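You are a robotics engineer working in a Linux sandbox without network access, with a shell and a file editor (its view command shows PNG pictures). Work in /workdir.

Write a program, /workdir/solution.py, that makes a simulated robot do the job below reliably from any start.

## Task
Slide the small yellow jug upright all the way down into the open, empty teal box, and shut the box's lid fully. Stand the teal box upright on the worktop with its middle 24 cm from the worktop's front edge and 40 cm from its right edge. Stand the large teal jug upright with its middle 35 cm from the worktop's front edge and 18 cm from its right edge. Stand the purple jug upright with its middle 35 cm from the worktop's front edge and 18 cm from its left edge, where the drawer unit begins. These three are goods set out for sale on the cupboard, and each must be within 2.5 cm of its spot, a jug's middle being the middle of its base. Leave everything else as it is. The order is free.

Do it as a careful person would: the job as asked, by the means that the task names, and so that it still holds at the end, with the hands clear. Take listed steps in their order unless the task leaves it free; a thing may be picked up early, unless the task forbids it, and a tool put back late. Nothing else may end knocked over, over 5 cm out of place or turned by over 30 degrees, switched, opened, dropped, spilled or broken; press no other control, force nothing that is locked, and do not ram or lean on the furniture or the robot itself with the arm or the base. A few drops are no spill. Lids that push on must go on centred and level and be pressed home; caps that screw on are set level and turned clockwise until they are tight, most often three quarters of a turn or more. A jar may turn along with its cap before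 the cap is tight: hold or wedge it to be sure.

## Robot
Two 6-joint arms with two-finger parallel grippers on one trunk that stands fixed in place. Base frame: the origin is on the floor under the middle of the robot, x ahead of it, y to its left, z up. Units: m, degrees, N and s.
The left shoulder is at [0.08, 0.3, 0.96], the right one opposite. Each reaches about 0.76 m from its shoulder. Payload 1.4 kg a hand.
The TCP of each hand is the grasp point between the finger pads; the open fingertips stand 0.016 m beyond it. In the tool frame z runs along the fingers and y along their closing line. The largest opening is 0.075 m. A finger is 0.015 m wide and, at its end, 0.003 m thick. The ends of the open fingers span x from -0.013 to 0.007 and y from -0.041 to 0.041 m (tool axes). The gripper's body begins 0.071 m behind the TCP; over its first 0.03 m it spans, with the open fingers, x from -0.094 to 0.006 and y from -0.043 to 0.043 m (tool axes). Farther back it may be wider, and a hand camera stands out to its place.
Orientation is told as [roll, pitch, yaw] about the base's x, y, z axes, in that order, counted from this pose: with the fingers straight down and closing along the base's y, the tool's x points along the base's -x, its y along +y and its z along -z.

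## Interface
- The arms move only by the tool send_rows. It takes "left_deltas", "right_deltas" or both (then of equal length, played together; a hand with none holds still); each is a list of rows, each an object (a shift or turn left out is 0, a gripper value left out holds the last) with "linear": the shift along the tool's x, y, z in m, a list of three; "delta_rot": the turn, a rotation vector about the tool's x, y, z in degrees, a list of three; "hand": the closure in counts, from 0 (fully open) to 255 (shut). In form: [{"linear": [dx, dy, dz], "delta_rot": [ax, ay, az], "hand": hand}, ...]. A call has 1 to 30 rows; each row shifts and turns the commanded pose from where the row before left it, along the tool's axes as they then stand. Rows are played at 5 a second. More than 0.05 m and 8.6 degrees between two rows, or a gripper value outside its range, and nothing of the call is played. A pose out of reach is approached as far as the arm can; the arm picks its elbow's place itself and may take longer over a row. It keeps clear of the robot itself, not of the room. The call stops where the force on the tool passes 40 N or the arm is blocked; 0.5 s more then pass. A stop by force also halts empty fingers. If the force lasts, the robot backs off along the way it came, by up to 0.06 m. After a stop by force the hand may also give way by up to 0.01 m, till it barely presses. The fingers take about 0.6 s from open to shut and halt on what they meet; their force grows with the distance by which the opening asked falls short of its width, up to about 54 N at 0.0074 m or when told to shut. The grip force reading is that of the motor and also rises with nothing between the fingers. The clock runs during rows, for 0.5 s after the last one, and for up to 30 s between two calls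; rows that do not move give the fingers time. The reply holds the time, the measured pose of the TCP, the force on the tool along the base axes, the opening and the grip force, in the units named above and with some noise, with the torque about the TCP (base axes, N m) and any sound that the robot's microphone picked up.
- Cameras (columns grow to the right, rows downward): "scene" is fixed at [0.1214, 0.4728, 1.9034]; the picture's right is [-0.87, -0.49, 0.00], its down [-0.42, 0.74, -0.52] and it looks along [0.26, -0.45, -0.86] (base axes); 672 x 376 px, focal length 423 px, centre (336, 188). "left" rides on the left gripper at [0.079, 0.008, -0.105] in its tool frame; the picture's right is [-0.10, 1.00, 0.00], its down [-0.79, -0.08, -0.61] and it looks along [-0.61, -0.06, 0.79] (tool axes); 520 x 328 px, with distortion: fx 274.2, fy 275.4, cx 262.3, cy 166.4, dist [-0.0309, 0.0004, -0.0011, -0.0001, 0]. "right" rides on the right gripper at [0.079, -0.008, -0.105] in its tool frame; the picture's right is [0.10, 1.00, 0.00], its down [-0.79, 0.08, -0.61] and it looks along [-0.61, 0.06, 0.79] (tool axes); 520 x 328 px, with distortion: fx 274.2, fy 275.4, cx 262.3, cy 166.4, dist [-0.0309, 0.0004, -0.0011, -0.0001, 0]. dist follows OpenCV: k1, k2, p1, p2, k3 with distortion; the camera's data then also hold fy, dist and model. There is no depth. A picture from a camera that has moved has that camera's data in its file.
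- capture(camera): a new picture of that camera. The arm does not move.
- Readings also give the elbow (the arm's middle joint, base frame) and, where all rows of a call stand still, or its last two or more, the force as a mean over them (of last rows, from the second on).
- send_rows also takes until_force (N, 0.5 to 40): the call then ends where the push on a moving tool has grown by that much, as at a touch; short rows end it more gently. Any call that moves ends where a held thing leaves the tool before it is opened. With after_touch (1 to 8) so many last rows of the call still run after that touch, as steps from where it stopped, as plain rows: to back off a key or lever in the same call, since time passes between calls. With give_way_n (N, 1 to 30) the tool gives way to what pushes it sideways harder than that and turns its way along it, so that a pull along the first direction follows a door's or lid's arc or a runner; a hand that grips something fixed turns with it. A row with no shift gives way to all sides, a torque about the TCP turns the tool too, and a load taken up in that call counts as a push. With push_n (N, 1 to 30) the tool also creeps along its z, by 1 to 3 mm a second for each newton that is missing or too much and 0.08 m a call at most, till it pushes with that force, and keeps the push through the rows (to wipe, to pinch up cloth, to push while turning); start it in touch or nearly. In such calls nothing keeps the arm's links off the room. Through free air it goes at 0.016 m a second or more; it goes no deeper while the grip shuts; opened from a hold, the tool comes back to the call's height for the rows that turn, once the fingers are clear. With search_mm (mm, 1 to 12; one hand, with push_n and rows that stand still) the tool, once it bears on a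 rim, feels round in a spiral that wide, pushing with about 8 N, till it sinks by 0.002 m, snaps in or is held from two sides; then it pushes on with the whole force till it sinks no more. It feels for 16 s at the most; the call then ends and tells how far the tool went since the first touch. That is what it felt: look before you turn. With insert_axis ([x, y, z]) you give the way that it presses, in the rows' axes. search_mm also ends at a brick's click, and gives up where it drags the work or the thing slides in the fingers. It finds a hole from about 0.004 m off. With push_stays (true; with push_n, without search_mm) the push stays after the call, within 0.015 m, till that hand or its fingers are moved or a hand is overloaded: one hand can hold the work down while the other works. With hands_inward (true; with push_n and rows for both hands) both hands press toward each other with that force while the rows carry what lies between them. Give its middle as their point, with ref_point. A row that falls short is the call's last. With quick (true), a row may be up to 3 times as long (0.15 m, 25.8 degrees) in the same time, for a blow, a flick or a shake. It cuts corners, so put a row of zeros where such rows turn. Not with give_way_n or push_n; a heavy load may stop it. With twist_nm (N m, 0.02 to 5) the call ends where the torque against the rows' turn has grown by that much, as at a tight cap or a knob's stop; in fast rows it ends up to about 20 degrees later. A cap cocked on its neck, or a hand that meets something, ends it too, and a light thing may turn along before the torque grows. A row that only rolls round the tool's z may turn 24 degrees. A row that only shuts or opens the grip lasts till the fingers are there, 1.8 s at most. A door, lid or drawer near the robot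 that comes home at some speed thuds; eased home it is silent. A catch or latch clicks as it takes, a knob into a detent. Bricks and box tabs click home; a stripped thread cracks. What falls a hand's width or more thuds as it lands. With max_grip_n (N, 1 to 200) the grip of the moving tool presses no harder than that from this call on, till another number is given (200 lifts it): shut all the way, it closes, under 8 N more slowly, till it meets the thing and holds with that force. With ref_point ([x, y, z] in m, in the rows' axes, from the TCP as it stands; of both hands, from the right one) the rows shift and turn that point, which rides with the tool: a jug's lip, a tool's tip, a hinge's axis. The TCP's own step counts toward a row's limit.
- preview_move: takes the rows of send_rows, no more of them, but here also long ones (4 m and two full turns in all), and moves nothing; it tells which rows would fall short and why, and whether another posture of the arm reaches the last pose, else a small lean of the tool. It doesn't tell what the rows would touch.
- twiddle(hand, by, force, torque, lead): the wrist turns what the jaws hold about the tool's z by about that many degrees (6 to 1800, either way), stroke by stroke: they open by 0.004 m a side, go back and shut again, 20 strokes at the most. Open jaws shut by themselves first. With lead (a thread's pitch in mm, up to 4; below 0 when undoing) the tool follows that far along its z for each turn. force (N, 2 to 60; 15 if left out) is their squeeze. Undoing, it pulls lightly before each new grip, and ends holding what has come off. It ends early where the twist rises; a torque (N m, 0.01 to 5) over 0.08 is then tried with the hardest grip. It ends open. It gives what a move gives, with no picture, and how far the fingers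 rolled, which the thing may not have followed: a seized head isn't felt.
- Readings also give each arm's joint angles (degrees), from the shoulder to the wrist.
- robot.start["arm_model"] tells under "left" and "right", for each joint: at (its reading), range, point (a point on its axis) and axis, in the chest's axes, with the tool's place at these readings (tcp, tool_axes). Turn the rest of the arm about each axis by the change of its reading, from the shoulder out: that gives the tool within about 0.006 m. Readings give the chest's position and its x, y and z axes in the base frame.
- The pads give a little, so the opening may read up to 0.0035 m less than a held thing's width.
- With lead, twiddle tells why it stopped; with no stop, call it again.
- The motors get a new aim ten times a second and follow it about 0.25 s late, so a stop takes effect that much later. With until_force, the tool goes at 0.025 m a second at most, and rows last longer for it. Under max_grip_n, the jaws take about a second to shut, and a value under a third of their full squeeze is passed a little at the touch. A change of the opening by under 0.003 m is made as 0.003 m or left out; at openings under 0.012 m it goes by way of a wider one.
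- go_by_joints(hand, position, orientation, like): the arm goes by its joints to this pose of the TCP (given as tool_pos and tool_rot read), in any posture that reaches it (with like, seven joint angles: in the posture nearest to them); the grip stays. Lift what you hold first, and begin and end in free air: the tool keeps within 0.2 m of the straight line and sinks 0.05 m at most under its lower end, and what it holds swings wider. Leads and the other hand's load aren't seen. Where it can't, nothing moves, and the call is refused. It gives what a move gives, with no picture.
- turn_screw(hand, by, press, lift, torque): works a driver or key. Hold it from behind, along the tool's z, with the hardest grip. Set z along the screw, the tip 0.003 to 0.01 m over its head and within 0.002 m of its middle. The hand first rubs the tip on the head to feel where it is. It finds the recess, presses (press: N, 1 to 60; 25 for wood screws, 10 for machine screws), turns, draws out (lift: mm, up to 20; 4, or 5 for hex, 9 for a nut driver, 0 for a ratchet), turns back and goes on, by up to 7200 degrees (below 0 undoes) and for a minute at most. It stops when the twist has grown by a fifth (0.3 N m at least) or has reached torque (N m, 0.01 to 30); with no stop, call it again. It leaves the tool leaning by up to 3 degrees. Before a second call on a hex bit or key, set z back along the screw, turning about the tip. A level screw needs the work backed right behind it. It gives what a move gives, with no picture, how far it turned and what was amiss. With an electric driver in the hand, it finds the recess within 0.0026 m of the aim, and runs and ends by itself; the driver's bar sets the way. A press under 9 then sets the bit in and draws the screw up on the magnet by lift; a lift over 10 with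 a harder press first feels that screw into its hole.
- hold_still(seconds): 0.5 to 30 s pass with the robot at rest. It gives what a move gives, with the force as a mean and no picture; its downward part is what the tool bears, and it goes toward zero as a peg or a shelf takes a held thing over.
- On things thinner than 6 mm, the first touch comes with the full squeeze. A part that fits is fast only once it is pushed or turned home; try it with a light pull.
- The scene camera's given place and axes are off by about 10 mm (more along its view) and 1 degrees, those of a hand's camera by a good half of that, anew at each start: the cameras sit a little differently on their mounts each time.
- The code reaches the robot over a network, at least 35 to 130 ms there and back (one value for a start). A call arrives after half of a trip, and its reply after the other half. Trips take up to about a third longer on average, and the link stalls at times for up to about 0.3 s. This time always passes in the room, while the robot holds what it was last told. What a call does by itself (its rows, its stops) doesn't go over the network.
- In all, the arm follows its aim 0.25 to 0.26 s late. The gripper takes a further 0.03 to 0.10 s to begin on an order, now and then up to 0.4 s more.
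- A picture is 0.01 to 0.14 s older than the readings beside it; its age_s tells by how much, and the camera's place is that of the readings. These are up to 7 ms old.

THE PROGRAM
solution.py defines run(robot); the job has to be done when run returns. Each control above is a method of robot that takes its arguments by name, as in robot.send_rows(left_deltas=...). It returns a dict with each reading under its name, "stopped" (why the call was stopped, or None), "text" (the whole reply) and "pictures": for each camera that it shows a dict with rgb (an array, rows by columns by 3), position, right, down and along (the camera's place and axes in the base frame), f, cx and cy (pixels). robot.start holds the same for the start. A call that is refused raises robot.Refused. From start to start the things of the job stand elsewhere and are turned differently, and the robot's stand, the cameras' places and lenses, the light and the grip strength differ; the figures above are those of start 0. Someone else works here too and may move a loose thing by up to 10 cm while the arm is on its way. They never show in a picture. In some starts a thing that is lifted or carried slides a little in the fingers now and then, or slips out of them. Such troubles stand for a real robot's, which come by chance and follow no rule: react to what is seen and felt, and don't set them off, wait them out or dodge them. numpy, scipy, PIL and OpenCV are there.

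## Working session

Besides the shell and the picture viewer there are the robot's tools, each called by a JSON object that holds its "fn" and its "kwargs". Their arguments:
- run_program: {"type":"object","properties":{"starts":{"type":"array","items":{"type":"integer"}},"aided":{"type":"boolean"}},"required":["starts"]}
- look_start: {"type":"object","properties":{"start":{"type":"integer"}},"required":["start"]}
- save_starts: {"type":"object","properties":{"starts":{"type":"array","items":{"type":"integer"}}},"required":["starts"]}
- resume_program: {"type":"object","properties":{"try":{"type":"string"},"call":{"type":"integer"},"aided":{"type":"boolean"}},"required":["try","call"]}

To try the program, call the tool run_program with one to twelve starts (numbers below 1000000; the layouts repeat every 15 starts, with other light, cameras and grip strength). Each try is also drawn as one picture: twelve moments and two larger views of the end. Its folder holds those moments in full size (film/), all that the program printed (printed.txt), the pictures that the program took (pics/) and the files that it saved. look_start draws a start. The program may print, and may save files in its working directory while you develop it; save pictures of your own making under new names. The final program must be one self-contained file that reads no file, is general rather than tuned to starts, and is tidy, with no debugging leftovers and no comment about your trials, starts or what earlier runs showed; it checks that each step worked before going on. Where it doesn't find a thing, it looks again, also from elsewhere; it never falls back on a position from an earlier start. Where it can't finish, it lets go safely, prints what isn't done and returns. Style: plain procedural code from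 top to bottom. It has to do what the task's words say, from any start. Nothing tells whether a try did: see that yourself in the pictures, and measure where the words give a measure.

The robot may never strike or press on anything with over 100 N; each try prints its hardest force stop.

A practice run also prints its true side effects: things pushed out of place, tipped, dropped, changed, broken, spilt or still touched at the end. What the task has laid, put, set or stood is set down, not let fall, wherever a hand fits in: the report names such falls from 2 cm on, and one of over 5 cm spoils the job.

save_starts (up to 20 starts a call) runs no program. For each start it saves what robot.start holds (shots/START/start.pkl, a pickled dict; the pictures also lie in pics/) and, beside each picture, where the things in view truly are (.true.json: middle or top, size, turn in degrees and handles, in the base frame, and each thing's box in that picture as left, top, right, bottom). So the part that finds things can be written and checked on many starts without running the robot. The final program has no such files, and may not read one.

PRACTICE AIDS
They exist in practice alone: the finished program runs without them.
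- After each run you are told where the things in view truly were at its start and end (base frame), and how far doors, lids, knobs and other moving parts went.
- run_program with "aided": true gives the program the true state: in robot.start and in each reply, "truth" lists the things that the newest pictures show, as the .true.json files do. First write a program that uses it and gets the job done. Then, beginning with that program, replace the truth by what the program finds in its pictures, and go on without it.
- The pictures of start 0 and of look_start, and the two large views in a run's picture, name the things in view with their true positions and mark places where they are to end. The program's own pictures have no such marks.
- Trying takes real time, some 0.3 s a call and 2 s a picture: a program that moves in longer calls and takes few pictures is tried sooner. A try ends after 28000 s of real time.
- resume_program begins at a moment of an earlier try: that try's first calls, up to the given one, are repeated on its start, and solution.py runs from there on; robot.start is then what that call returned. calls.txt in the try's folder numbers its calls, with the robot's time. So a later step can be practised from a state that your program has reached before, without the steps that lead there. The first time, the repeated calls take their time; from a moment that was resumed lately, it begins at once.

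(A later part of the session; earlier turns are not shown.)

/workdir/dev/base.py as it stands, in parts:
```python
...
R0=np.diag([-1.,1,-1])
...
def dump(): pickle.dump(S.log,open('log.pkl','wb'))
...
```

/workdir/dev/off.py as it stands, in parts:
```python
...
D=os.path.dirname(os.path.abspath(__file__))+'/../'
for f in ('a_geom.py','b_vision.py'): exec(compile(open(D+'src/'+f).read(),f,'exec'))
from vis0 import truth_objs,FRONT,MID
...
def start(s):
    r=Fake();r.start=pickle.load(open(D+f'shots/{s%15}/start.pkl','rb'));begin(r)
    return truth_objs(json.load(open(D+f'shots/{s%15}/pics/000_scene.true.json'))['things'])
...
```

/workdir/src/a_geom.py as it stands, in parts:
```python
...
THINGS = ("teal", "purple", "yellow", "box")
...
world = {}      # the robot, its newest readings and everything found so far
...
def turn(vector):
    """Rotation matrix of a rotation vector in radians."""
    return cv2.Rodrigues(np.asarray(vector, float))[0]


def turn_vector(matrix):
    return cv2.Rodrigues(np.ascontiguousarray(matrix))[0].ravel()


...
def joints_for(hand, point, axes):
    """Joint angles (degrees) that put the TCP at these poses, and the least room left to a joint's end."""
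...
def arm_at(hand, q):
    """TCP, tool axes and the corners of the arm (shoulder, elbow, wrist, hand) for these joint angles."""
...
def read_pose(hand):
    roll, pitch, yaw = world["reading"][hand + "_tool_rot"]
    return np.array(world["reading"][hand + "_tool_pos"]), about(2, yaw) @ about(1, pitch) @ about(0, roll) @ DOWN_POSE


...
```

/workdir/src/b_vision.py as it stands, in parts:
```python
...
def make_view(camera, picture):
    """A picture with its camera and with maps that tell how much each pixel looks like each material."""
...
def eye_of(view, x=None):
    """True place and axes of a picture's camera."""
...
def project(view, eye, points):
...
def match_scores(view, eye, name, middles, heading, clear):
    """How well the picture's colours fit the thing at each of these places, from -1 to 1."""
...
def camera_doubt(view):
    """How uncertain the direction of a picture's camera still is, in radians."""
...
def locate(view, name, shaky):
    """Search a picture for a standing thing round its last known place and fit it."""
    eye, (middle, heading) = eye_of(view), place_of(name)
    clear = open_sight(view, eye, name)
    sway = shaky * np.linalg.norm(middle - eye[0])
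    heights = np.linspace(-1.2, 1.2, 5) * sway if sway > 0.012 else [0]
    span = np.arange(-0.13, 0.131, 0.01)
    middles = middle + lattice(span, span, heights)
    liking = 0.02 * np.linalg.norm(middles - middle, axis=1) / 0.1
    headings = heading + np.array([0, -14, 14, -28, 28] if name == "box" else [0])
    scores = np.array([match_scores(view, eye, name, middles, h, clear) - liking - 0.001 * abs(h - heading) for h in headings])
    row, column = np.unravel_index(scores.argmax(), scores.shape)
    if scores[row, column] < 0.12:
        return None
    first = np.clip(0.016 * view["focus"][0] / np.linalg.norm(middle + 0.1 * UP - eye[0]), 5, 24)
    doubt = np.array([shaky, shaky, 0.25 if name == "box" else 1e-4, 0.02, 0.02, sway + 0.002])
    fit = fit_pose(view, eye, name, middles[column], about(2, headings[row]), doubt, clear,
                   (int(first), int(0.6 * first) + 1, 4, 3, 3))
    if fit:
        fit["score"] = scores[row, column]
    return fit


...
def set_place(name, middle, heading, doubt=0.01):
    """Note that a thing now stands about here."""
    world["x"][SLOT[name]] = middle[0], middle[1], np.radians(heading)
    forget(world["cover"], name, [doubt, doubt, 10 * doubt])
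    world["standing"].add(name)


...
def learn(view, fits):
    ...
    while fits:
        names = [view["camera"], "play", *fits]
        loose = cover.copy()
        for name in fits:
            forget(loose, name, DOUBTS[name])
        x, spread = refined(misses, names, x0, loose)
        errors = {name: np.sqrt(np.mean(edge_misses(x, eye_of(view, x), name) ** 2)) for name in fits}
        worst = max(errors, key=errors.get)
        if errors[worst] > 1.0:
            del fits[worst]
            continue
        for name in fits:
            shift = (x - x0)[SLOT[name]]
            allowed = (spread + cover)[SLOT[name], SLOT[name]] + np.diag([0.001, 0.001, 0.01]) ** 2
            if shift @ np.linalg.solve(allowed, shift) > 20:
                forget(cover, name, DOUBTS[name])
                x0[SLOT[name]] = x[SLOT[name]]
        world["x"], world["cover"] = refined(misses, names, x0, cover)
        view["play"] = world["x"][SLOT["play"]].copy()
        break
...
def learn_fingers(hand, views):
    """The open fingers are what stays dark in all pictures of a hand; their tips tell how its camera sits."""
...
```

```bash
for run in ('004_start2','004_start10'):
    s=int(run.split('start')[1]);objs=start(s)
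    log=pickle.load(open(f'../runs/{run}/log.pkl','rb'))
    def V(i):
        tag,cam,r,last=log[i];world['reading']=last;return make_view(cam,r['pictures'][cam])
    world['reading']=log[8][3];p,R=read_pose('right');q=joints_for('right',p,R);print(q,log[8][3]['right_joint angles'],arm_at('right',q[0])[0]-p,turn_vector(arm_at('right',q[0])[1]@R.T))
    t=time.time()
    L=[V(1),V(19),V(20)];Rr=[V(3),V(5),V(6)];sc=V(4)
    print(learn_fingers('left',L),learn_fingers('right',Rr),world['x'][SLOT['left']][9:]*1000,world['x'][SLOT['right']][9:]*1000)
    spot_things([sc,L[0],Rr[0]]);print(errs(objs),time.time()-t)
    vs=[]
    for i in [4,1,3,19,5,20,6,7,21,8,9,22,23,10,24,12,26,27,13,36]:
        t=time.time();v=study(V(i));v['clear']=open_sight(v,eye_of(v));vs.append(v)
        print(i,v['camera'],{k[0]:(len(f['points']),round(f['share'].item(),2)) for k,f in v['fits'].items()},errs(objs),round(time.time()-t,2))
        if len(vs) in (3,7,20):
            print('   handles',[(n,round(find_handle(n,vs),2),wrap(place_of(n)[1]-objs[n][1])) for n in JUGS])
            print('   top',np.round(find_worktop(vs),2),np.array(list(world['edges'].values()))-[FRONT[s],FRONT[s]+.57,MID[s]-.4,MID[s]+.4])
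    for h in SIDE: print(np.degrees(world['x'][SLOT[h]][:9]).round(1),world['x'][SLOT[h]][9:]*1000)
E
python3 t7.py
```

```text
(array([48.9737, -9.6447, 95.0495, 79.2895, 42.9601, 68.1203]), np.float64(22.510514610043813)) [49.0, -9.6, 0.0, 108.8, 65.5, 133.0, 68.1] [0. 0. 0.] [0. 0. 0.]
True True [ 0.5434  3.5805 -8.3795] [-1.5081 -7.8511 -6.5196]
t:[ 14.5 -13.5] p:[31.  1.] y:[36.3 -1.7] b:[16.  9.]0.0 0.6659500598907471
4 scene {'b': (79, 0.92)} t:[ 14.5 -13.5] p:[31.  1.] y:[36.3 -1.7] b:[ 9.1 -3.7]1.8 0.39
1 left {'b': (33, 0.82)} t:[ 14.5 -13.5] p:[31.  1.] y:[36.3 -1.7] b:[4.3 3.4]1.8 0.36
3 right {} t:[ 14.5 -13.5] p:[31.  1.] y:[36.3 -1.7] b:[4.3 3.4]1.8 0.36
   handles [('yellow', np.float64(0.31), np.float64(30.0)), ('purple', np.float64(0.89), np.float64(0.0)), ('teal', np.float64(0.79), np.float64(0.0))]
   top [0.26 0.2  0.37] [-0.003  0.009  0.     0.006]
19 left {'b': (45, 0.74)} t:[ 14.5 -13.5] p:[31.  1.] y:[36.3 -1.7] b:[2.6 6.5]1.7 0.4
5 right {'b': (41, 0.63)} t:[ 14.5 -13.5] p:[31.  1.] y:[36.3 -1.7] b:[-5.4  3.8]0.8 0.34
20 left {'b': (53, 0.93)} t:[ 14.5 -13.5] p:[31.  1.] y:[36.3 -1.7] b:[-7.1  3.5]0.8 0.41
6 right {} t:[ 14.5 -13.5] p:[31.  1.] y:[36.3 -1.7] b:[-7.1  3.5]0.8 0.35
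   handles [('yellow', np.float64(5.51), np.float64(39.0)), ('purple', np.float64(3.4), np.float64(0.0)), ('teal', np.float64(0.47), np.float64(-57.0))]
   top [0.33 0.18 0.33] [-0.013 -0.007  0.002  0.006]
7 right {'b': (29, 0.85)} t:[ 14.5 -13.5] p:[31.  1.] y:[36.3 -1.7] b:[-8.   3.9]0.7 0.3
21 left {'b': (37, 0.95)} t:[ 14.5 -13.5] p:[31.  1.] y:[36.3 -1.7] b:[-14.6   6.7]0.8 0.21
8 right {} t:[ 14.5 -13.5] p:[31.  1.] y:[36.3 -1.7] b:[-14.6   6.7]0.8 0.27
9 right {'b': (55, 0.92)} t:[ 14.5 -13.5] p:[31.  1.] y:[36.3 -1.7] b:[-7.9 12. ]1.3 0.22
22 left {'b': (23, 0.96)} t:[ 14.5 -13.5] p:[31.  1.] y:[36.3 -1.7] b:[-7.9 11.3]1.3 0.21
23 left {'b': (30, 0.83)} t:[ 14.5 -13.5] p:[31.  1.] y:[36.3 -1.7] b:[-9.8 12.4]1.2 0.27
10 right {'b': (47, 0.76)} t:[ 14.5 -13.5] p:[31.  1.] y:[36.3 -1.7] b:[-8.5 13.7]1.1 0.22
24 left {'b': (61, 0.88)} t:[ 14.5 -13.5] p:[31.  1.] y:[36.3 -1.7] b:[-7.2 12.3]1.3 0.19
12 right {'b': (43, 0.96)} t:[ 14.5 -13.5] p:[31.  1.] y:[36.3 -1.7] b:[-6.6 12.9]1.6 0.16
26 left {} t:[ 14.5 -13.5] p:[31.  1.] y:[36.3 -1.7] b:[-6.6 12.9]1.6 0.17
27 left {} t:[ 14.5 -13.5] p:[31.  1.] y:[36.3 -1.7] b:[-6.6 12.9]1.6 0.24
13 right {'b': (77, 0.8)} t:[ 14.5 -13.5] p:[31.  1.] y:[36.3 -1.7] b:[-6.7 12.3]1.8 0.18
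36 scene {'b': (76, 0.88)} t:[ 14.5 -13.5] p:[31.  1.] y:[36.3 -1.7] b:[-6.7 12.1]1.7 0.39
   handles [('yellow', np.float64(5.17), np.float64(33.0)), ('purple', np.float64(2.84), np.float64(-6.0)), ('teal', np.float64(2.07), np.float64(132.0))]
   top [0.28 0.11 0.33] [-0.015 -0.003  0.008  0.014]
[ 1.   0.6  0.2  3.9 -0.6  3.  -0.1 -0.7 -0.1] [ 1.8551  3.4412 -7.1887]
[ 1.7  0.  -0.4 -0.7 -0.1 -1.5 -0.  -0.4 -0.1] [-0.9525 -8.4897 -6.3257]
(array([49.0597, -9.6703, 95.1262, 79.1146, 42.9244, 68.2379]), np.float64(22.68535408579929)) [49.0, -9.7, 0.0, 109.0, 65.2, 132.9, 68.1] [ 0.  0. -0.] [0. 0. 0.]
True True [-4.4062 -7.5244 -0.2113] [ 0.1971  4.276  -2.8593]
t:[  8.  -18.5] p:[-17.  -19.5] y:[-7.8  5. ] b:[-1.5  6. ]0.0 0.5918872356414795
4 scene {} t:[  8.  -18.5] p:[-17.  -19.5] y:[-7.8  5. ] b:[-1.5  6. ]0.0 0.24
1 left {} t:[  8.  -18.5] p:[-17.  -19.5] y:[-7.8  5. ] b:[-1.5  6. ]0.0 0.33
3 right {} t:[  8.  -18.5] p:[-17.  -19.5] y:[-7.8  5. ] b:[-1.5  6. ]0.0 0.26
   handles [('yellow', np.float64(0.2), np.float64(26.0)), ('purple', np.float64(0.15), np.float64(-123.0)), ('teal', np.float64(0.49), np.float64(-111.0))]
   top [-0.    0.15  0.16] [ 0.201  0.213 -0.028 -0.036]
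19 left {'p': (57, 0.8), 'b': (52, 0.68)} t:[  8.  -18.5] p:[ -54.9 -188.3] y:[-7.8  5. ] b:[-207. -218.]-38.3 0.35
5 right {} t:[  8.  -18.5] p:[ -54.9 -188.3] y:[-7.8  5. ] b:[-207. -218.]-38.3 0.27
20 left {} t:[  8.  -18.5] p:[ -54.9 -188.3] y:[-7.8  5. ] b:[-207. -218.]-38.3 0.26
6 right {'y': (74, 0.81)} t:[  8.  -18.5] p:[ -54.9 -188.3] y:[-135.9  136.6] b:[-207. -218.]-38.3 0.33
   handles [('yellow', np.float64(0.0), np.float64(5.0)), ('purple', np.float64(0.2), np.float64(-180.0)), ('teal', np.float64(1.08), np.float64(165.0))]
   top [0.05 0.06 0.07] [ 0.201  0.211 -0.028 -0.036]
7 right {} t:[  8.  -18.5] p:[ -54.9 -188.3] y:[-135.9  136.6] b:[-207. -218.]-38.3 0.2
21 left {'p': (76, 0.82), 'b': (31, 0.82)} t:[  8.  -18.5] p:[ -35.2 -185.5] y:[-135.9  136.6] b:[-187.6 -209.5]-38.0 0.24
8 right {} t:[  8.  -18.5] p:[ -35.2 -185.5] y:[-135.9  136.6] b:[-187.6 -209.5]-38.0 0.21
9 right {} t:[  8.  -18.5] p:[ -35.2 -185.5] y:[-135.9  136.6] b:[-187.6 -209.5]-38.0 0.11
22 left {} t:[  8.  -18.5] p:[ -35.2 -185.5] y:[-135.9  136.6] b:[-187.6 -209.5]-38.0 0.2
23 left {} t:[  8.  -18.5] p:[ -35.2 -185.5] y:[-135.9  136.6] b:[-187.6 -209.5]-38.0 0.1
10 right {} t:[  8.  -18.5] p:[ -35.2 -185.5] y:[-135.9  136.6] b:[-187.6 -209.5]-38.0 0.25
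24 left {} t:[  8.  -18.5] p:[ -35.2 -185.5] y:[-135.9  136.6] b:[-187.6 -209.5]-38.0 0.25
12 right {} t:[  8.  -18.5] p:[ -35.2 -185.5] y:[-135.9  136.6] b:[-187.6 -209.5]-38.0 0.15
26 left {} t:[  8.  -18.5] p:[ -35.2 -185.5] y:[-135.9  136.6] b:[-187.6 -209.5]-38.0 0.11
27 left {'b': (49, 0.83)} t:[  8.  -18.5] p:[ -38.5 -186.1] y:[-135.9  136.6] b:[-117.8 -226. ]-36.4 0.16
13 right {} t:[  8.  -18.5] p:[ -38.5 -186.1] y:[-135.9  136.6] b:[-117.8 -226. ]-36.4 0.21
36 scene {'t': (73, 0.78), 'p': (69, 0.73)} t:[-15.1 -21.3] p:[-29.4 -26.1] y:[-135.9  136.6] b:[-117.8 -226. ]-36.4 0.27
   handles [('yellow', np.float64(3.69), np.float64(32.0)), ('purple', np.float64(0.58), np.float64(-120.0)), ('teal', np.float64(0.53), np.float64(147.0))]
   top [0.03 0.07 0.07] [ 0.205  0.211 -0.016 -0.018]
[-5.2  1.3 -0.1  3.7 22.7 18.6  1.9  1.2  1.4] [-6.9908 -1.8328 -1.9975]
[  3.3   0.1  -0.3   8.6  -7.1 -27.9  -1.3   0.4  -1.1] [-0.7931  0.0916 -3.4957]
```

```bash
cd /workdir/src; python3 - <<'E'
s=open('b_vision.py').read()
s=s.replace('''headings = heading + np.array([0, -14, 14, -28, 28] if name == "box" else [0])
    scores = np.array([match_scores(view, eye, name, middles, h, clear) - liking - 0.001 * abs(h - heading) for h in headings])''','''headings = heading + np.array([0, -14, 14, -28, 28]) if name == "box" else np.zeros(1)
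    scores = np.array([match_scores(view, eye, name, middles, h, clear) - liking - 0.001 * abs(h - headings[0])
                       for h in headings])''')
s=s.replace('''        if errors[worst] > 1.0:
            del fits[worst]
            continue
''','''        if errors[worst] > 1.0 or (x - x0) @ np.linalg.solve(loose, x - x0) > 60:
            del fits[worst]
            continue
''')
open('b_vision.py','w').write(s)
E
cd ../dev; python3 t7.py
```

```text
(array([48.9737, -9.6447, 95.0495, 79.2895, 42.9601, 68.1203]), np.float64(22.510514610043813)) [49.0, -9.6, 0.0, 108.8, 65.5, 133.0, 68.1] [0. 0. 0.] [0. 0. 0.]
True True [ 0.5434  3.5805 -8.3795] [-1.5081 -7.8511 -6.5196]
t:[ 14.5 -13.5] p:[31.  1.] y:[36.3 -1.7] b:[16.  9.]0.0 0.6516413688659668
4 scene {'t': (80, 0.85), 'p': (67, 0.71), 'y': (76, 0.81), 'b': (79, 0.92)} t:[ 20.1 -10.6] p:[10.6 -1.6] y:[19.1 -7.5] b:[13.2 -2.7]1.8 0.4
1 left {'p': (65, 0.69), 'b': (33, 0.82)} t:[10.9 -2.5] p:[1.6 4.7] y:[ 9.7 -0.1] b:[4.  4.3]1.7 0.41
3 right {'t': (63, 0.91), 'y': (75, 0.88), 'b': (70, 0.84)} t:[6.9 2.1] p:[0.2 5.8] y:[5.5 3.8] b:[1.9 5.5]1.3 0.36
   handles [('yellow', np.float64(1.88), np.float64(3.0)), ('purple', np.float64(1.65), np.float64(0.0)), ('teal', np.float64(1.16), np.float64(0.0))]
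   top [0.3  0.2  0.38] [-0.005  0.005  0.006  0.008]
19 left {'p': (63, 0.77), 'y': (39, 0.89), 'b': (46, 0.75)} t:[6.8 2.1] p:[-0.9  6.1] y:[5.  3.9] b:[1.2 6.1]1.3 0.33
5 right {'y': (68, 0.83), 'b': (47, 0.71)} t:[6.3 2.7] p:[-1.3  5.7] y:[4.3 4.4] b:[0.7 5.7]1.1 0.28
20 left {'t': (50, 0.66), 'p': (42, 0.81), 'b': (53, 0.93)} t:[ 16.  -38.3] p:[-4.4  5.9] y:[2.  2.7] b:[-0.5  4.1]1.0 0.25
6 right {'t': (43, 0.88), 'p': (31, 0.97), 'y': (65, 0.84)} t:[7.6 2.2] p:[-2.1  7.2] y:[5. 4.] b:[1.5 6.1]1.2 0.2
   handles [('yellow', np.float64(3.73), np.float64(3.0)), ('purple', np.float64(4.11), np.float64(3.0)), ('teal', np.float64(2.03), np.float64(3.0))]
   top [0.35 0.16 0.38] [-0.007  0.003  0.006  0.008]
7 right {'y': (60, 0.9), 'b': (30, 0.88)} t:[7.8 2.3] p:[-2.   7.3] y:[5.3 4.1] b:[1.6 6.2]1.0 0.17
21 left {'p': (80, 0.85), 'b': (34, 0.85)} t:[7.3 5.3] p:[-9.6 10.3] y:[2.4 7.6] b:[-3.8  9.6]1.4 0.17
8 right {'t': (34, 0.89), 'y': (82, 0.89)} t:[9.6 7.5] p:[-8.6 12.3] y:[ 4.8 10. ] b:[-2.5 11.8]1.4 0.17
9 right {'p': (82, 0.87), 'y': (48, 0.7), 'b': (55, 0.92)} t:[10.1  7.7] p:[-8.7 11.7] y:[ 5.  10.5] b:[-2.7 11.5]1.1 0.17
22 left {'p': (53, 0.69), 'b': (22, 0.92)} t:[9.9 8.8] p:[-10.3  12.5] y:[ 4.4 11.7] b:[-3.7 12.9]1.2 0.17
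23 left {'t': (67, 0.89), 'y': (66, 0.88), 'b': (31, 0.86)} t:[9.1 9.6] p:[-10.1  13.9] y:[ 3.9 12.6] b:[-3.8 15. ]1.6 0.19
10 right {'p': (39, 0.95), 'y': (68, 0.87), 'b': (47, 0.76)} t:[10.  10.2] p:[-10.1  14.7] y:[ 4.6 13.4] b:[-3.3 15.6]1.5 0.19
24 left {'y': (80, 0.85), 'b': (60, 0.87)} t:[ 9.7 10.5] p:[-10.9  15. ] y:[ 4.  13.5] b:[-3.6 16.6]2.1 0.18
12 right {'p': (85, 0.9), 'b': (43, 0.96)} t:[11.3 11. ] p:[-11.2  15.5] y:[ 5.1 14. ] b:[-3.1 16.8]2.4 0.15
26 left {'t': (51, 1.0), 'y': (83, 0.88)} t:[11.  10.7] p:[-10.9  15.5] y:[ 5.4 14.2] b:[-2.9 16.9]2.4 0.17
27 left {'t': (75, 0.8), 'y': (69, 0.9), 'b': (42, 0.6)} t:[11.3 10.3] p:[-11.3  15.6] y:[ 5.3 14.2] b:[-3.  16.8]2.7 0.19
13 right {'p': (77, 0.82), 'b': (77, 0.79)} t:[11.7 10.4] p:[-11.3  15.5] y:[ 5.6 14.4] b:[-3.1 16.9]2.7 0.18
36 scene {'t': (60, 0.64), 'p': (68, 0.72), 'y': (73, 0.78), 'b': (76, 0.88)} t:[12.1 11. ] p:[-10.3  16.1] y:[ 6.  14.2] b:[-3. 17.]2.7 0.38
   handles [('yellow', np.float64(14.02), np.float64(3.0)), ('purple', np.float64(9.4), np.float64(3.0)), ('teal', np.float64(5.18), np.float64(3.0))]
   top [0.01 0.05 0.15] [0.207 0.213 0.022 0.024]
[ 1.7  0.5  0.5  3.5 -0.5  2.6  0.1 -0.6  0. ] [ 1.2233  3.9654 -6.8714]
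[ 1.7  0.6 -0.9 -1.  -0.2 -1.7 -0.  -0.4  0.1] [-0.7648 -8.3919 -6.4499]
(array([49.0597, -9.6703, 95.1262, 79.1146, 42.9244, 68.2379]), np.float64(22.68535408579929)) [49.0, -9.7, 0.0, 109.0, 65.2, 132.9, 68.1] [ 0.  0. -0.] [0. 0. 0.]
True True [-4.4062 -7.5244 -0.2113] [ 0.1971  4.276  -2.8593]
t:[  8.  -18.5] p:[-17.  -19.5] y:[-7.8  5. ] b:[-1.5  6. ]0.0 0.5979928970336914
4 scene {'t': (70, 0.74), 'p': (74, 0.79)} t:[ -6.4 -11.5] p:[-16.   -6.9] y:[-7.8  5. ] b:[-1.5  6. ]0.0 0.25
1 left {'p': (78, 0.83), 'b': (46, 0.94)} t:[  4.7 -16.1] p:[  0.2 -13. ] y:[-7.8  5. ] b:[ -4.7 -16.2]-0.8 0.35
3 right {'y': (54, 0.92), 'b': (47, 0.98)} t:[  4.8 -10.7] p:[ 0. -5.] y:[-5.3 -7.9] b:[-1.6 -6. ]-0.8 0.3
   handles [('yellow', np.float64(1.77), np.float64(-4.0)), ('purple', np.float64(2.2), np.float64(0.0)), ('teal', np.float64(2.27), np.float64(0.0))]
   top [0.   0.18 0.2 ] [ 0.211  0.211 -0.01  -0.002]
19 left {'p': (57, 0.8), 'y': (39, 0.91), 'b': (53, 0.73)} t:[  4.3 -11.6] p:[-0.8 -6.3] y:[ -5.1 -11. ] b:[-0.5 -8.9]-0.3 0.33
5 right {'t': (72, 0.87), 'y': (81, 0.86), 'b': (34, 0.6)} t:[-2.3 -5.4] p:[-4.5 -1.7] y:[-1.7 -5.3] b:[-1.3 -2.7]0.2 0.32
20 left {'t': (66, 0.88), 'p': (48, 0.75), 'y': (26, 0.9), 'b': (66, 0.8)} t:[-1.7 -5.7] p:[-5.   0.2] y:[-1.3 -4.9] b:[-2.3 -1.2]0.5 0.25
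6 right {'t': (31, 0.89), 'p': (71, 0.76), 'y': (77, 0.82)} t:[-2.5 -5.8] p:[-4.7  0.1] y:[-1.8 -5.2] b:[-2.2 -1.5]0.4 0.19
   handles [('yellow', np.float64(4.18), np.float64(-1.0)), ('purple', np.float64(4.85), np.float64(0.0)), ('teal', np.float64(5.1), np.float64(0.0))]
   top [0.31 0.3  0.36] [-0.009  0.001 -0.006 -0.004]
7 right {'t': (79, 0.84), 'y': (43, 0.98)} t:[-9.9 -7.2] p:[-6.9 -1.3] y:[-7.9 -6.8] b:[-6.1 -3.8]0.0 0.15
21 left {'p': (75, 0.81), 'b': (39, 0.89)} t:[-9.9 -6.2] p:[-7.4 -1.3] y:[-8.2 -5.7] b:[-7.6 -2.2]0.0 0.15
8 right {'t': (71, 0.76), 'y': (54, 0.82)} t:[-9.1 -5.2] p:[-6.9 -0.6] y:[-7.5 -5. ] b:[-7.  -1.5]0.0 0.16
9 right {'p': (57, 0.78), 'y': (54, 0.69), 'b': (50, 1.02)} t:[-8.4 -5.1] p:[-6.7 -1.2] y:[-6.9 -4.9] b:[-6.2 -2.9]-0.0 0.18
22 left {'p': (59, 0.81), 'b': (28, 1.0)} t:[-7.6 -6.4] p:[-4.4 -3.5] y:[-5.8 -6.1] b:[-4.4 -4.2]-0.4 0.16
23 left {'t': (86, 0.91), 'y': (80, 0.85), 'b': (25, 0.89)} t:[-7.8 -6.6] p:[-3.7 -3.9] y:[-5.3 -6.4] b:[-14.1 -25.8]-21.4 0.17
10 right {'t': (49, 0.83), 'y': (72, 0.85), 'b': (60, 0.87)} t:[-8.2 -6.6] p:[-3.5 -4.4] y:[-6.1 -7.3] b:[-4.5 -6.3]0.3 0.19
24 left {'t': (36, 1.0), 'p': (27, 0.96), 'y': (78, 0.83), 'b': (47, 0.82)} t:[-8.3 -7. ] p:[-3.5 -5. ] y:[-6.2 -7.2] b:[-2.3 -4. ]0.1 0.24
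12 right {'p': (48, 0.96), 'b': (52, 0.98)} t:[-8.  -7.2] p:[-3.5 -5. ] y:[-6.1 -7.4] b:[-2.9 -4.9]-0.1 0.15
26 left {'t': (41, 0.59), 'y': (83, 0.88)} t:[-8.  -7.3] p:[-3.  -5.1] y:[-6.  -7.4] b:[-2.5 -5.1]-0.1 0.18
27 left {'t': (81, 0.86), 'y': (79, 0.84), 'b': (49, 0.83)} t:[-8.1 -7.5] p:[-3.  -5.2] y:[-6.  -7.4] b:[-2.1 -5.3]-0.0 0.2
13 right {'p': (67, 0.71), 'b': (57, 0.72)} t:[-8.2 -7.5] p:[-2.5 -4.7] y:[-6.1 -7.4] b:[-2.3 -5.4]-0.1 0.18
36 scene {'t': (73, 0.78), 'p': (65, 0.77)} t:[-7.9 -7.7] p:[-2.9 -5. ] y:[-6.  -7.5] b:[-2.5 -5.4]-0.1 0.26
   handles [('yellow', np.float64(11.39), np.float64(-1.0)), ('purple', np.float64(9.3), np.float64(0.0)), ('teal', np.float64(10.81), np.float64(0.0))]
   top [0.29 0.23 0.32] [-0.013 -0.003 -0.008 -0.01 ]
[ 0.1  0.1  0.5  0.9  1.5 -4.1  0.6 -0.5  0.4] [-3.0497 -6.1739 -0.6895]
[-0.5  0.5 -0.3  3.2  1.9  0.5 -0.5  0.2 -0.1] [-0.3954  3.2601 -3.1005]
```

```bash
cd /workdir/dev; cat > t8.py <<'E'
from off import *
import re
sets=[]
for run in ('004_start2','004_start10'):
  s=int(run.split('start')[1])
  log=pickle.load(open(f'../runs/{run}/log.pkl','rb'))
  for h,idx in (('left',[1,19,20]),('right',[3,5,6])):
    objs=start(s)
    def V(i):
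        tag,cam,r,last=log[i];world['reading']=last;return make_view(cam,r['pictures'][cam])
    learn_fingers(h,[V(i) for i in idx]);x0=world['x'].copy();C0=world['cover'].copy()
    D_=[]
    for i,l in enumerate(log):
        if l[1]!=h or i in(0,2): continue
        world['x']=x0.copy();world['cover']=C0.copy()
        for n,(p,y) in objs.items(): set_place(n,p,y,0.0003)
        v=V(i);sh=camera_doubt(v)
        fits={n:locate(v,n,sh) for n in THINGS};fits={n:f for n,f in fits.items() if f and len(f['points'])>35}
        if len(fits)<2: continue
        e0=eye_of(v)
        def mis(c):
            e=(e0[0]+c[3:],turn(c[:3])@e0[1])
            return np.concatenate([np.sum((project(v,e,f['points']+objs[n][0])-f['found'])*f['normals'],1) for n,f in fits.items()])
        from scipy.optimize import least_squares
        r=least_squares(mis,np.zeros(6),loss='cauchy',f_scale=0.7,x_scale=0.01);c=r.x
        p,R=read_pose(h);tcp=e0[0]+c[3:]+turn(c[:3])@(p-e0[0])
        Jm=r.jac;T=np.eye(6);T[3:,:3]=-np.cross(np.eye(3),p-e0[0]) @ -np.eye(3)*-1
        T[3:,:3]=np.cross(np.eye(3),p-e0[0]).T
        cov=T@np.linalg.inv(Jm.T@Jm)@T.T*4
        D_.append((p,R,np.r_[c[:3],tcp-p],cov,i,np.sqrt(np.mean(r.fun**2))))
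    sets.append((s,h,D_,dict(world['shoulder'])))
pickle.dump(sets,open('/tmp/sets.pkl','wb'))
E
python3 t8.py; cat > t9.py <<'E'
from off import *
sets=pickle.load(open('/tmp/sets.pkl','rb'))
def design(h,p,R,terms):
    q=joints_for(h,p,R)[0];p0,R0,cs=arm_at(h,q);Jq=np.zeros((6,6))
    for j in range(6):
        p1,R1,_=arm_at(h,q+1e-3*np.eye(6)[j]);Jq[:,j]=np.r_[turn_vector(R1@R0.T) if 0 else np.array([(R1@R0.T)[2,1],(R1@R0.T)[0,2],(R1@R0.T)[1,0]]),p1-p0]/np.radians(1e-3)
    Z=np.zeros((3,3));I=np.eye(3);cols=[(Jq,[0.04]*6),(np.vstack([R,Z]),[0.01]*3)]
    if 'tool' in terms: cols.append((np.vstack([Z,R]),[0.005]*3))
    if 'base' in terms: cols.append((np.vstack([Z,I]),[0.005]*3))
    if 'tilt' in terms: cols.append((np.vstack([I,np.cross(I,p-world['shoulder'][h]).T])[:,:2],[0.01]*2))
    if 'len' in terms: cols.append((np.vstack([Z,np.diff(cs,axis=0).T]),[0.02]*3))
    if 'gain' in terms: cols.append((Jq*np.radians(q-[0,-20,90,60,0,0]),[0.02]*6))
    if 'sag' in terms:
        piv=[cs[0],cs[0],cs[1],cs[2],cs[3],cs[3]]
        masses=[((cs[0]+cs[1])/2,1.2,1),((cs[1]+cs[2])/2,0.9,2),(cs[3],0.5,3),(p-R@[0.04,0,0.11],0.7,5)]
        tq=np.array([sum(Jq[:3,j]@np.cross(c-piv[j],[0,0,-9.8*w]) for c,w,l in masses if l>=j) for j in range(6)])
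        cols.append(((Jq*tq)[:,1:5],[0.005,0.005,0.02,0.02]))
    return np.hstack([c[0] for c in cols]),np.concatenate([c[1] for c in cols]),Jq
for terms in ([],['tool'],['base'],['tilt'],['len'],['gain'],['sag'],['tool','base'],['tool','sag'],['tool','gain'],['tool','base','tilt','len','sag']):
  print(terms);tot=0
  for s,h,D_,sh in sets:
    world['shoulder']=sh;Ms=[];ys=[];Ws=[]
    for p,R,y,cov,i,rms in D_:
        M,pr,Jq=design(h,p,R,terms);W=np.linalg.inv(np.linalg.cholesky(cov+Jq@Jq.T*np.radians(0.15)**2+np.diag([0]*3+[0.0005**2]*3)))
        Ms.append(M);ys.append(y);Ws.append(W)
    A=np.vstack([W@M for W,M in zip(Ws,Ms)]);b=np.concatenate([W@y for W,y in zip(Ws,ys)])
    H=A.T@A+np.diag(pr**-2.);x=np.linalg.solve(H,A.T@b);res=np.array([y-M@x for y,M in zip(ys,Ms)])
    ev=np.sum((b-A@x)**2)+np.sum((x/pr)**2)+np.linalg.slogdet(H*np.outer(pr,pr))[1];tot+=ev
    print('  ',s,h[0],len(D_),round(ev),np.degrees(res[:,:3].std(0)).round(2),(res[:,3:].std(0)*1000).round(1),np.degrees(x[:6]).round(1),(x[9:]*1000).round(1))
  print('  total',round(tot))
E
python3 t9.py
```

```text
[]
   2 l 11 159 [0.42 0.31 0.53] [3.4 3.5 2.5] [ 0.2  1.5 -0.1  2.9 -0.5  1.6] []
   2 r 13 130 [0.38 0.19 0.52] [1.8 2.2 2.9] [ 0.5 -0.6 -0.4 -0.2 -0.3 -1. ] []
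   10 l 14 120 [0.48 0.23 0.61] [3.5 3.3 1.5] [ 0.7  0.3 -0.   1.   1.  -4. ] []
   10 r 12 118 [0.28 0.23 0.4 ] [2.9 2.6 2.4] [ 0.1  1.8 -1.1  2.8  2.   1.4] []
  total 526
['tool']
   2 l 11 124 [0.39 0.31 0.5 ] [3.  2.  2.3] [ 1.2  0.6  1.7  2.  -0.3  3. ] [-4.5 -7.3 -4.3]
   2 r 13 108 [0.44 0.2  0.52] [2.  3.2 2.3] [ 0.3  0.4 -1.2 -0.3 -0.4 -1.1] [ 4.9  1.  -3.6]
   10 l 14 109 [0.44 0.27 0.61] [3.6 2.3 1.2] [ 0.7  0.6  0.8  0.1  0.9 -3.9] [-0.3 -0.6 -6.3]
   10 r 12 87 [0.25 0.27 0.4 ] [1.1 0.9 1.9] [-0.6  1.1  0.1  2.4  1.8  0.3] [-4.9  5.3 -1.5]
  total 428
['base']
   2 l 11 89 [0.28 0.3  0.53] [3.6 2.  2.2] [ 0.3  0.   0.7  3.7 -0.4  2.5] [11.3 -3.9  1.2]
   2 r 13 93 [0.42 0.21 0.52] [2. 2. 2.] [-0.1  0.6 -0.7 -1.  -0.4 -1.3] [-8.9  1.2  1.6]
   10 l 14 124 [0.46 0.23 0.61] [3.2 3.  1.4] [ 0.6  0.4  0.4  0.6  1.  -4.2] [-0.3  1.6  1.9]
   10 r 12 73 [0.21 0.23 0.4 ] [2.8 1.3 1.6] [0.1 0.5 0.1 2.9 2.  0.8] [7.3 3.2 2.8]
  total 380
['tilt']
   2 l 11 146 [0.25 0.32 0.49] [3.4 3.6 2.8] [0.6 1.6 0.9 2.2 0.  1.7] [  4.8 -18.5]
   2 r 13 107 [0.16 0.19 0.52] [1.9 2.4 2.4] [ 0.1 -0.3  0.4 -0.9 -0.6 -1.1] [ -8.5 -19.5]
   10 l 14 97 [0.3  0.2  0.58] [3.5 3.1 1.7] [ 1.2  0.7  0.8  0.4  1.5 -3.7] [  5.7 -20.1]
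   10 r 12 116 [0.21 0.24 0.41] [2.9 2.8 2.4] [-0.1  2.2 -0.8  2.4  1.8  1.3] [  1.  -10.5]
  total 467
['len']
   2 l 11 145 [0.33 0.31 0.52] [3.4 3.9 2.8] [ 0.3  0.5  1.3  2.7 -0.4  1.8] [-3.6 30.6 -4. ]
   2 r 13 116 [0.41 0.18 0.52] [1.9 2.2 3. ] [ 0.7  0.4 -1.3 -0.2 -0.2 -1. ] [  6.4 -20.9  -7.5]
   10 l 14 122 [0.47 0.24 0.61] [3.4 3.1 1.4] [ 0.7  0.5  0.3  0.6  1.  -4. ] [  3.7  -2.3 -22.6]
   10 r 12 102 [0.24 0.23 0.4 ] [2.8 2.8 1.4] [-0.   0.9  0.5  2.3  1.9  1.2] [ 4.3 23.5 -6.2]
  total 486
['gain']
   2 l 11 105 [0.34 0.37 0.34] [3.1 2.6 2.4] [-0.5  1.3  0.2  2.4 -0.6  2.1] [-25.2 -13.7  -6.4 -10.1  -0.3 -23.5]
   2 r 13 101 [0.37 0.38 0.47] [2.2 2.3 1.9] [ 0.4 -0.8 -0.5  0.4 -0.3 -0.8] [  7.5  19.6   3.7  -7.4 -10.4   5.1]
   10 l 14 109 [0.43 0.3  0.62] [3.5 3.1 1.3] [ 0.4 -0.1  0.2  1.4  0.9 -4. ] [ -4.1  12.1  -1.9 -15.4  -9.9  -8.6]
   10 r 12 90 [0.26 0.31 0.14] [1.9 1.6 1.8] [ 0.6  1.  -0.2  1.8  2.1  1.1] [-16.2  -5.5  -2.3  -7.   12.5 -26.3]
  total 405
['sag']
   2 l 11 159 [0.41 0.29 0.49] [3.7 3.6 2.3] [ 0.3  2.5 -1.2  3.3 -0.4  1.7] [-2.1  1.4  0.5 13.3]
   2 r 13 101 [0.39 0.44 0.47] [2.3 2.3 1.9] [ 0.7 -1.5 -0.8 -0.4 -0.  -0.8] [ 3.4  3.   3.2 28.1]
   10 l 14 107 [0.45 0.24 0.62] [3.7 2.8 1.3] [ 0.5 -0.2 -0.8  0.9  0.8 -4.1] [ 2.2  4.   6.5 29.4]
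   10 r 12 116 [0.33 0.33 0.45] [2.8 2.7 1.9] [-0.   2.4 -1.9  2.6  1.8  1.1] [ -1.6   1.8   7.5 -18.1]
  total 483
['tool', 'base']
   2 l 11 87 [0.3  0.31 0.53] [4.  1.2 2.2] [ 0.3  0.2  0.8  3.6 -0.5  2.6] [ 1.1 -1.4 -3.2 12.2 -3.6  0.3]
   2 r 13 98 [0.43 0.22 0.52] [1.9 2.4 1.9] [-0.1  0.7 -0.9 -0.9 -0.5 -1.3] [ 0.6  1.2 -1.4 -7.7  0.4  0.8]
   10 l 14 111 [0.46 0.26 0.61] [3.1 2.5 1.2] [ 0.6  0.7  0.2  0.6  1.  -4. ] [-1.3 -1.8 -7.5  1.3  2.3 -3.7]
   10 r 12 77 [0.22 0.24 0.4 ] [2.1 0.9 1.6] [-0.1  0.6  0.1  2.9  1.9  0.5] [-1.5  2.3 -1.3  6.4  1.9  1.1]
  total 373
['tool', 'sag']
   2 l 11 124 [0.38 0.32 0.43] [2.8 1.7 2.3] [ 1.3  0.9  1.3  2.7 -0.2  3.2] [-5.5 -7.6 -2.8 -1.   0.2 -4.  36.3]
   2 r 13 105 [0.41 0.36 0.49] [2.2 2.5 1.9] [ 0.6 -0.9 -1.3 -0.3 -0.1 -0.9] [ 2.4  0.4 -1.   2.6  3.   1.8 14.1]
   10 l 14 105 [0.4  0.22 0.62] [3.6 2.5 1.2] [ 0.6 -0.5  1.   0.1  0.9 -4. ] [-2.5 -0.5 -4.8  2.4  2.4  0.7 22. ]
   10 r 12 91 [0.27 0.28 0.37] [1.1 1.  1.8] [-0.6  1.2 -0.2  2.4  1.8  0.3] [-5.4  5.  -0.9 -0.4  0.4  8.8 18.6]
  total 425
['tool', 'gain']
   2 l 11 98 [0.32 0.33 0.31] [2.8 1.5 2.3] [ 0.3  0.7  1.6  1.9 -0.4  2.9] [ -4.6  -4.2  -2.9 -19.3 -13.2 -10.7  -8.4  -8.2 -16.8]
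   2 r 13 103 [0.35 0.41 0.47] [2.2 2.2 1.9] [ 0.2 -0.8 -1.1  0.8 -0.3 -1. ] [  2.3   0.8   2.6   8.6  18.2   2.8 -12.4  -6.1   0. ]
   10 l 14 112 [0.4  0.26 0.58] [3.5 2.9 1.2] [ 0.5 -0.2  1.1  0.9  0.9 -4.1] [ -2.7   0.2  -2.8  -3.8  13.8  -0.8 -10.6 -13.7  -2.2]
   10 r 12 88 [0.24 0.28 0.17] [1.2 0.8 1.9] [-0.   0.8  0.3  2.   2.   0.5] [ -3.3   3.6  -0.9 -10.4  -4.6  -3.4  -4.    1.3 -17.8]
  total 401
['tool', 'base', 'tilt', 'len', 'sag']
   2 l 11 90 [0.18 0.31 0.49] [3.6 1.3 2.2] [ 0.4  0.1  1.2  3.2 -0.3  2.6] [  0.4  -2.1  -2.1  12.3  -2.7   1.1  -0.2 -11.8  -4.6  -1.3  -1.5   0.9   0.3   6.2  14. ]
   2 r 13 89 [0.22 0.23 0.49] [1.8 2.1 1.5] [ 0.   0.7 -1.1 -1.1 -0.5 -1.1] [  0.    0.2   0.8  -6.2  -0.1   0.4  -1.9 -19.4  -1.5  -4.   -2.6   0.9   2.6  -1.1  12.4]
   10 l 14 98 [0.23 0.2  0.58] [2.8 2.3 1.4] [ 0.6  0.3  0.9  0.2  1.5 -4.2] [ -1.4  -1.1  -4.6   3.1   3.8  -3.    3.4 -18.2  -0.6   1.3   1.    1.6   0.4   5.7  14. ]
   10 r 12 82 [0.17 0.23 0.39] [2.2 1.  1.3] [ 0.  -0.   0.8  2.5  1.9  0.7] [-1.2  2.   0.4  7.2  1.5  0.4  2.5 -6.7  2.6  8.2 -0.6  1.5 -0.4  9.2  8.2]
  total 359
```

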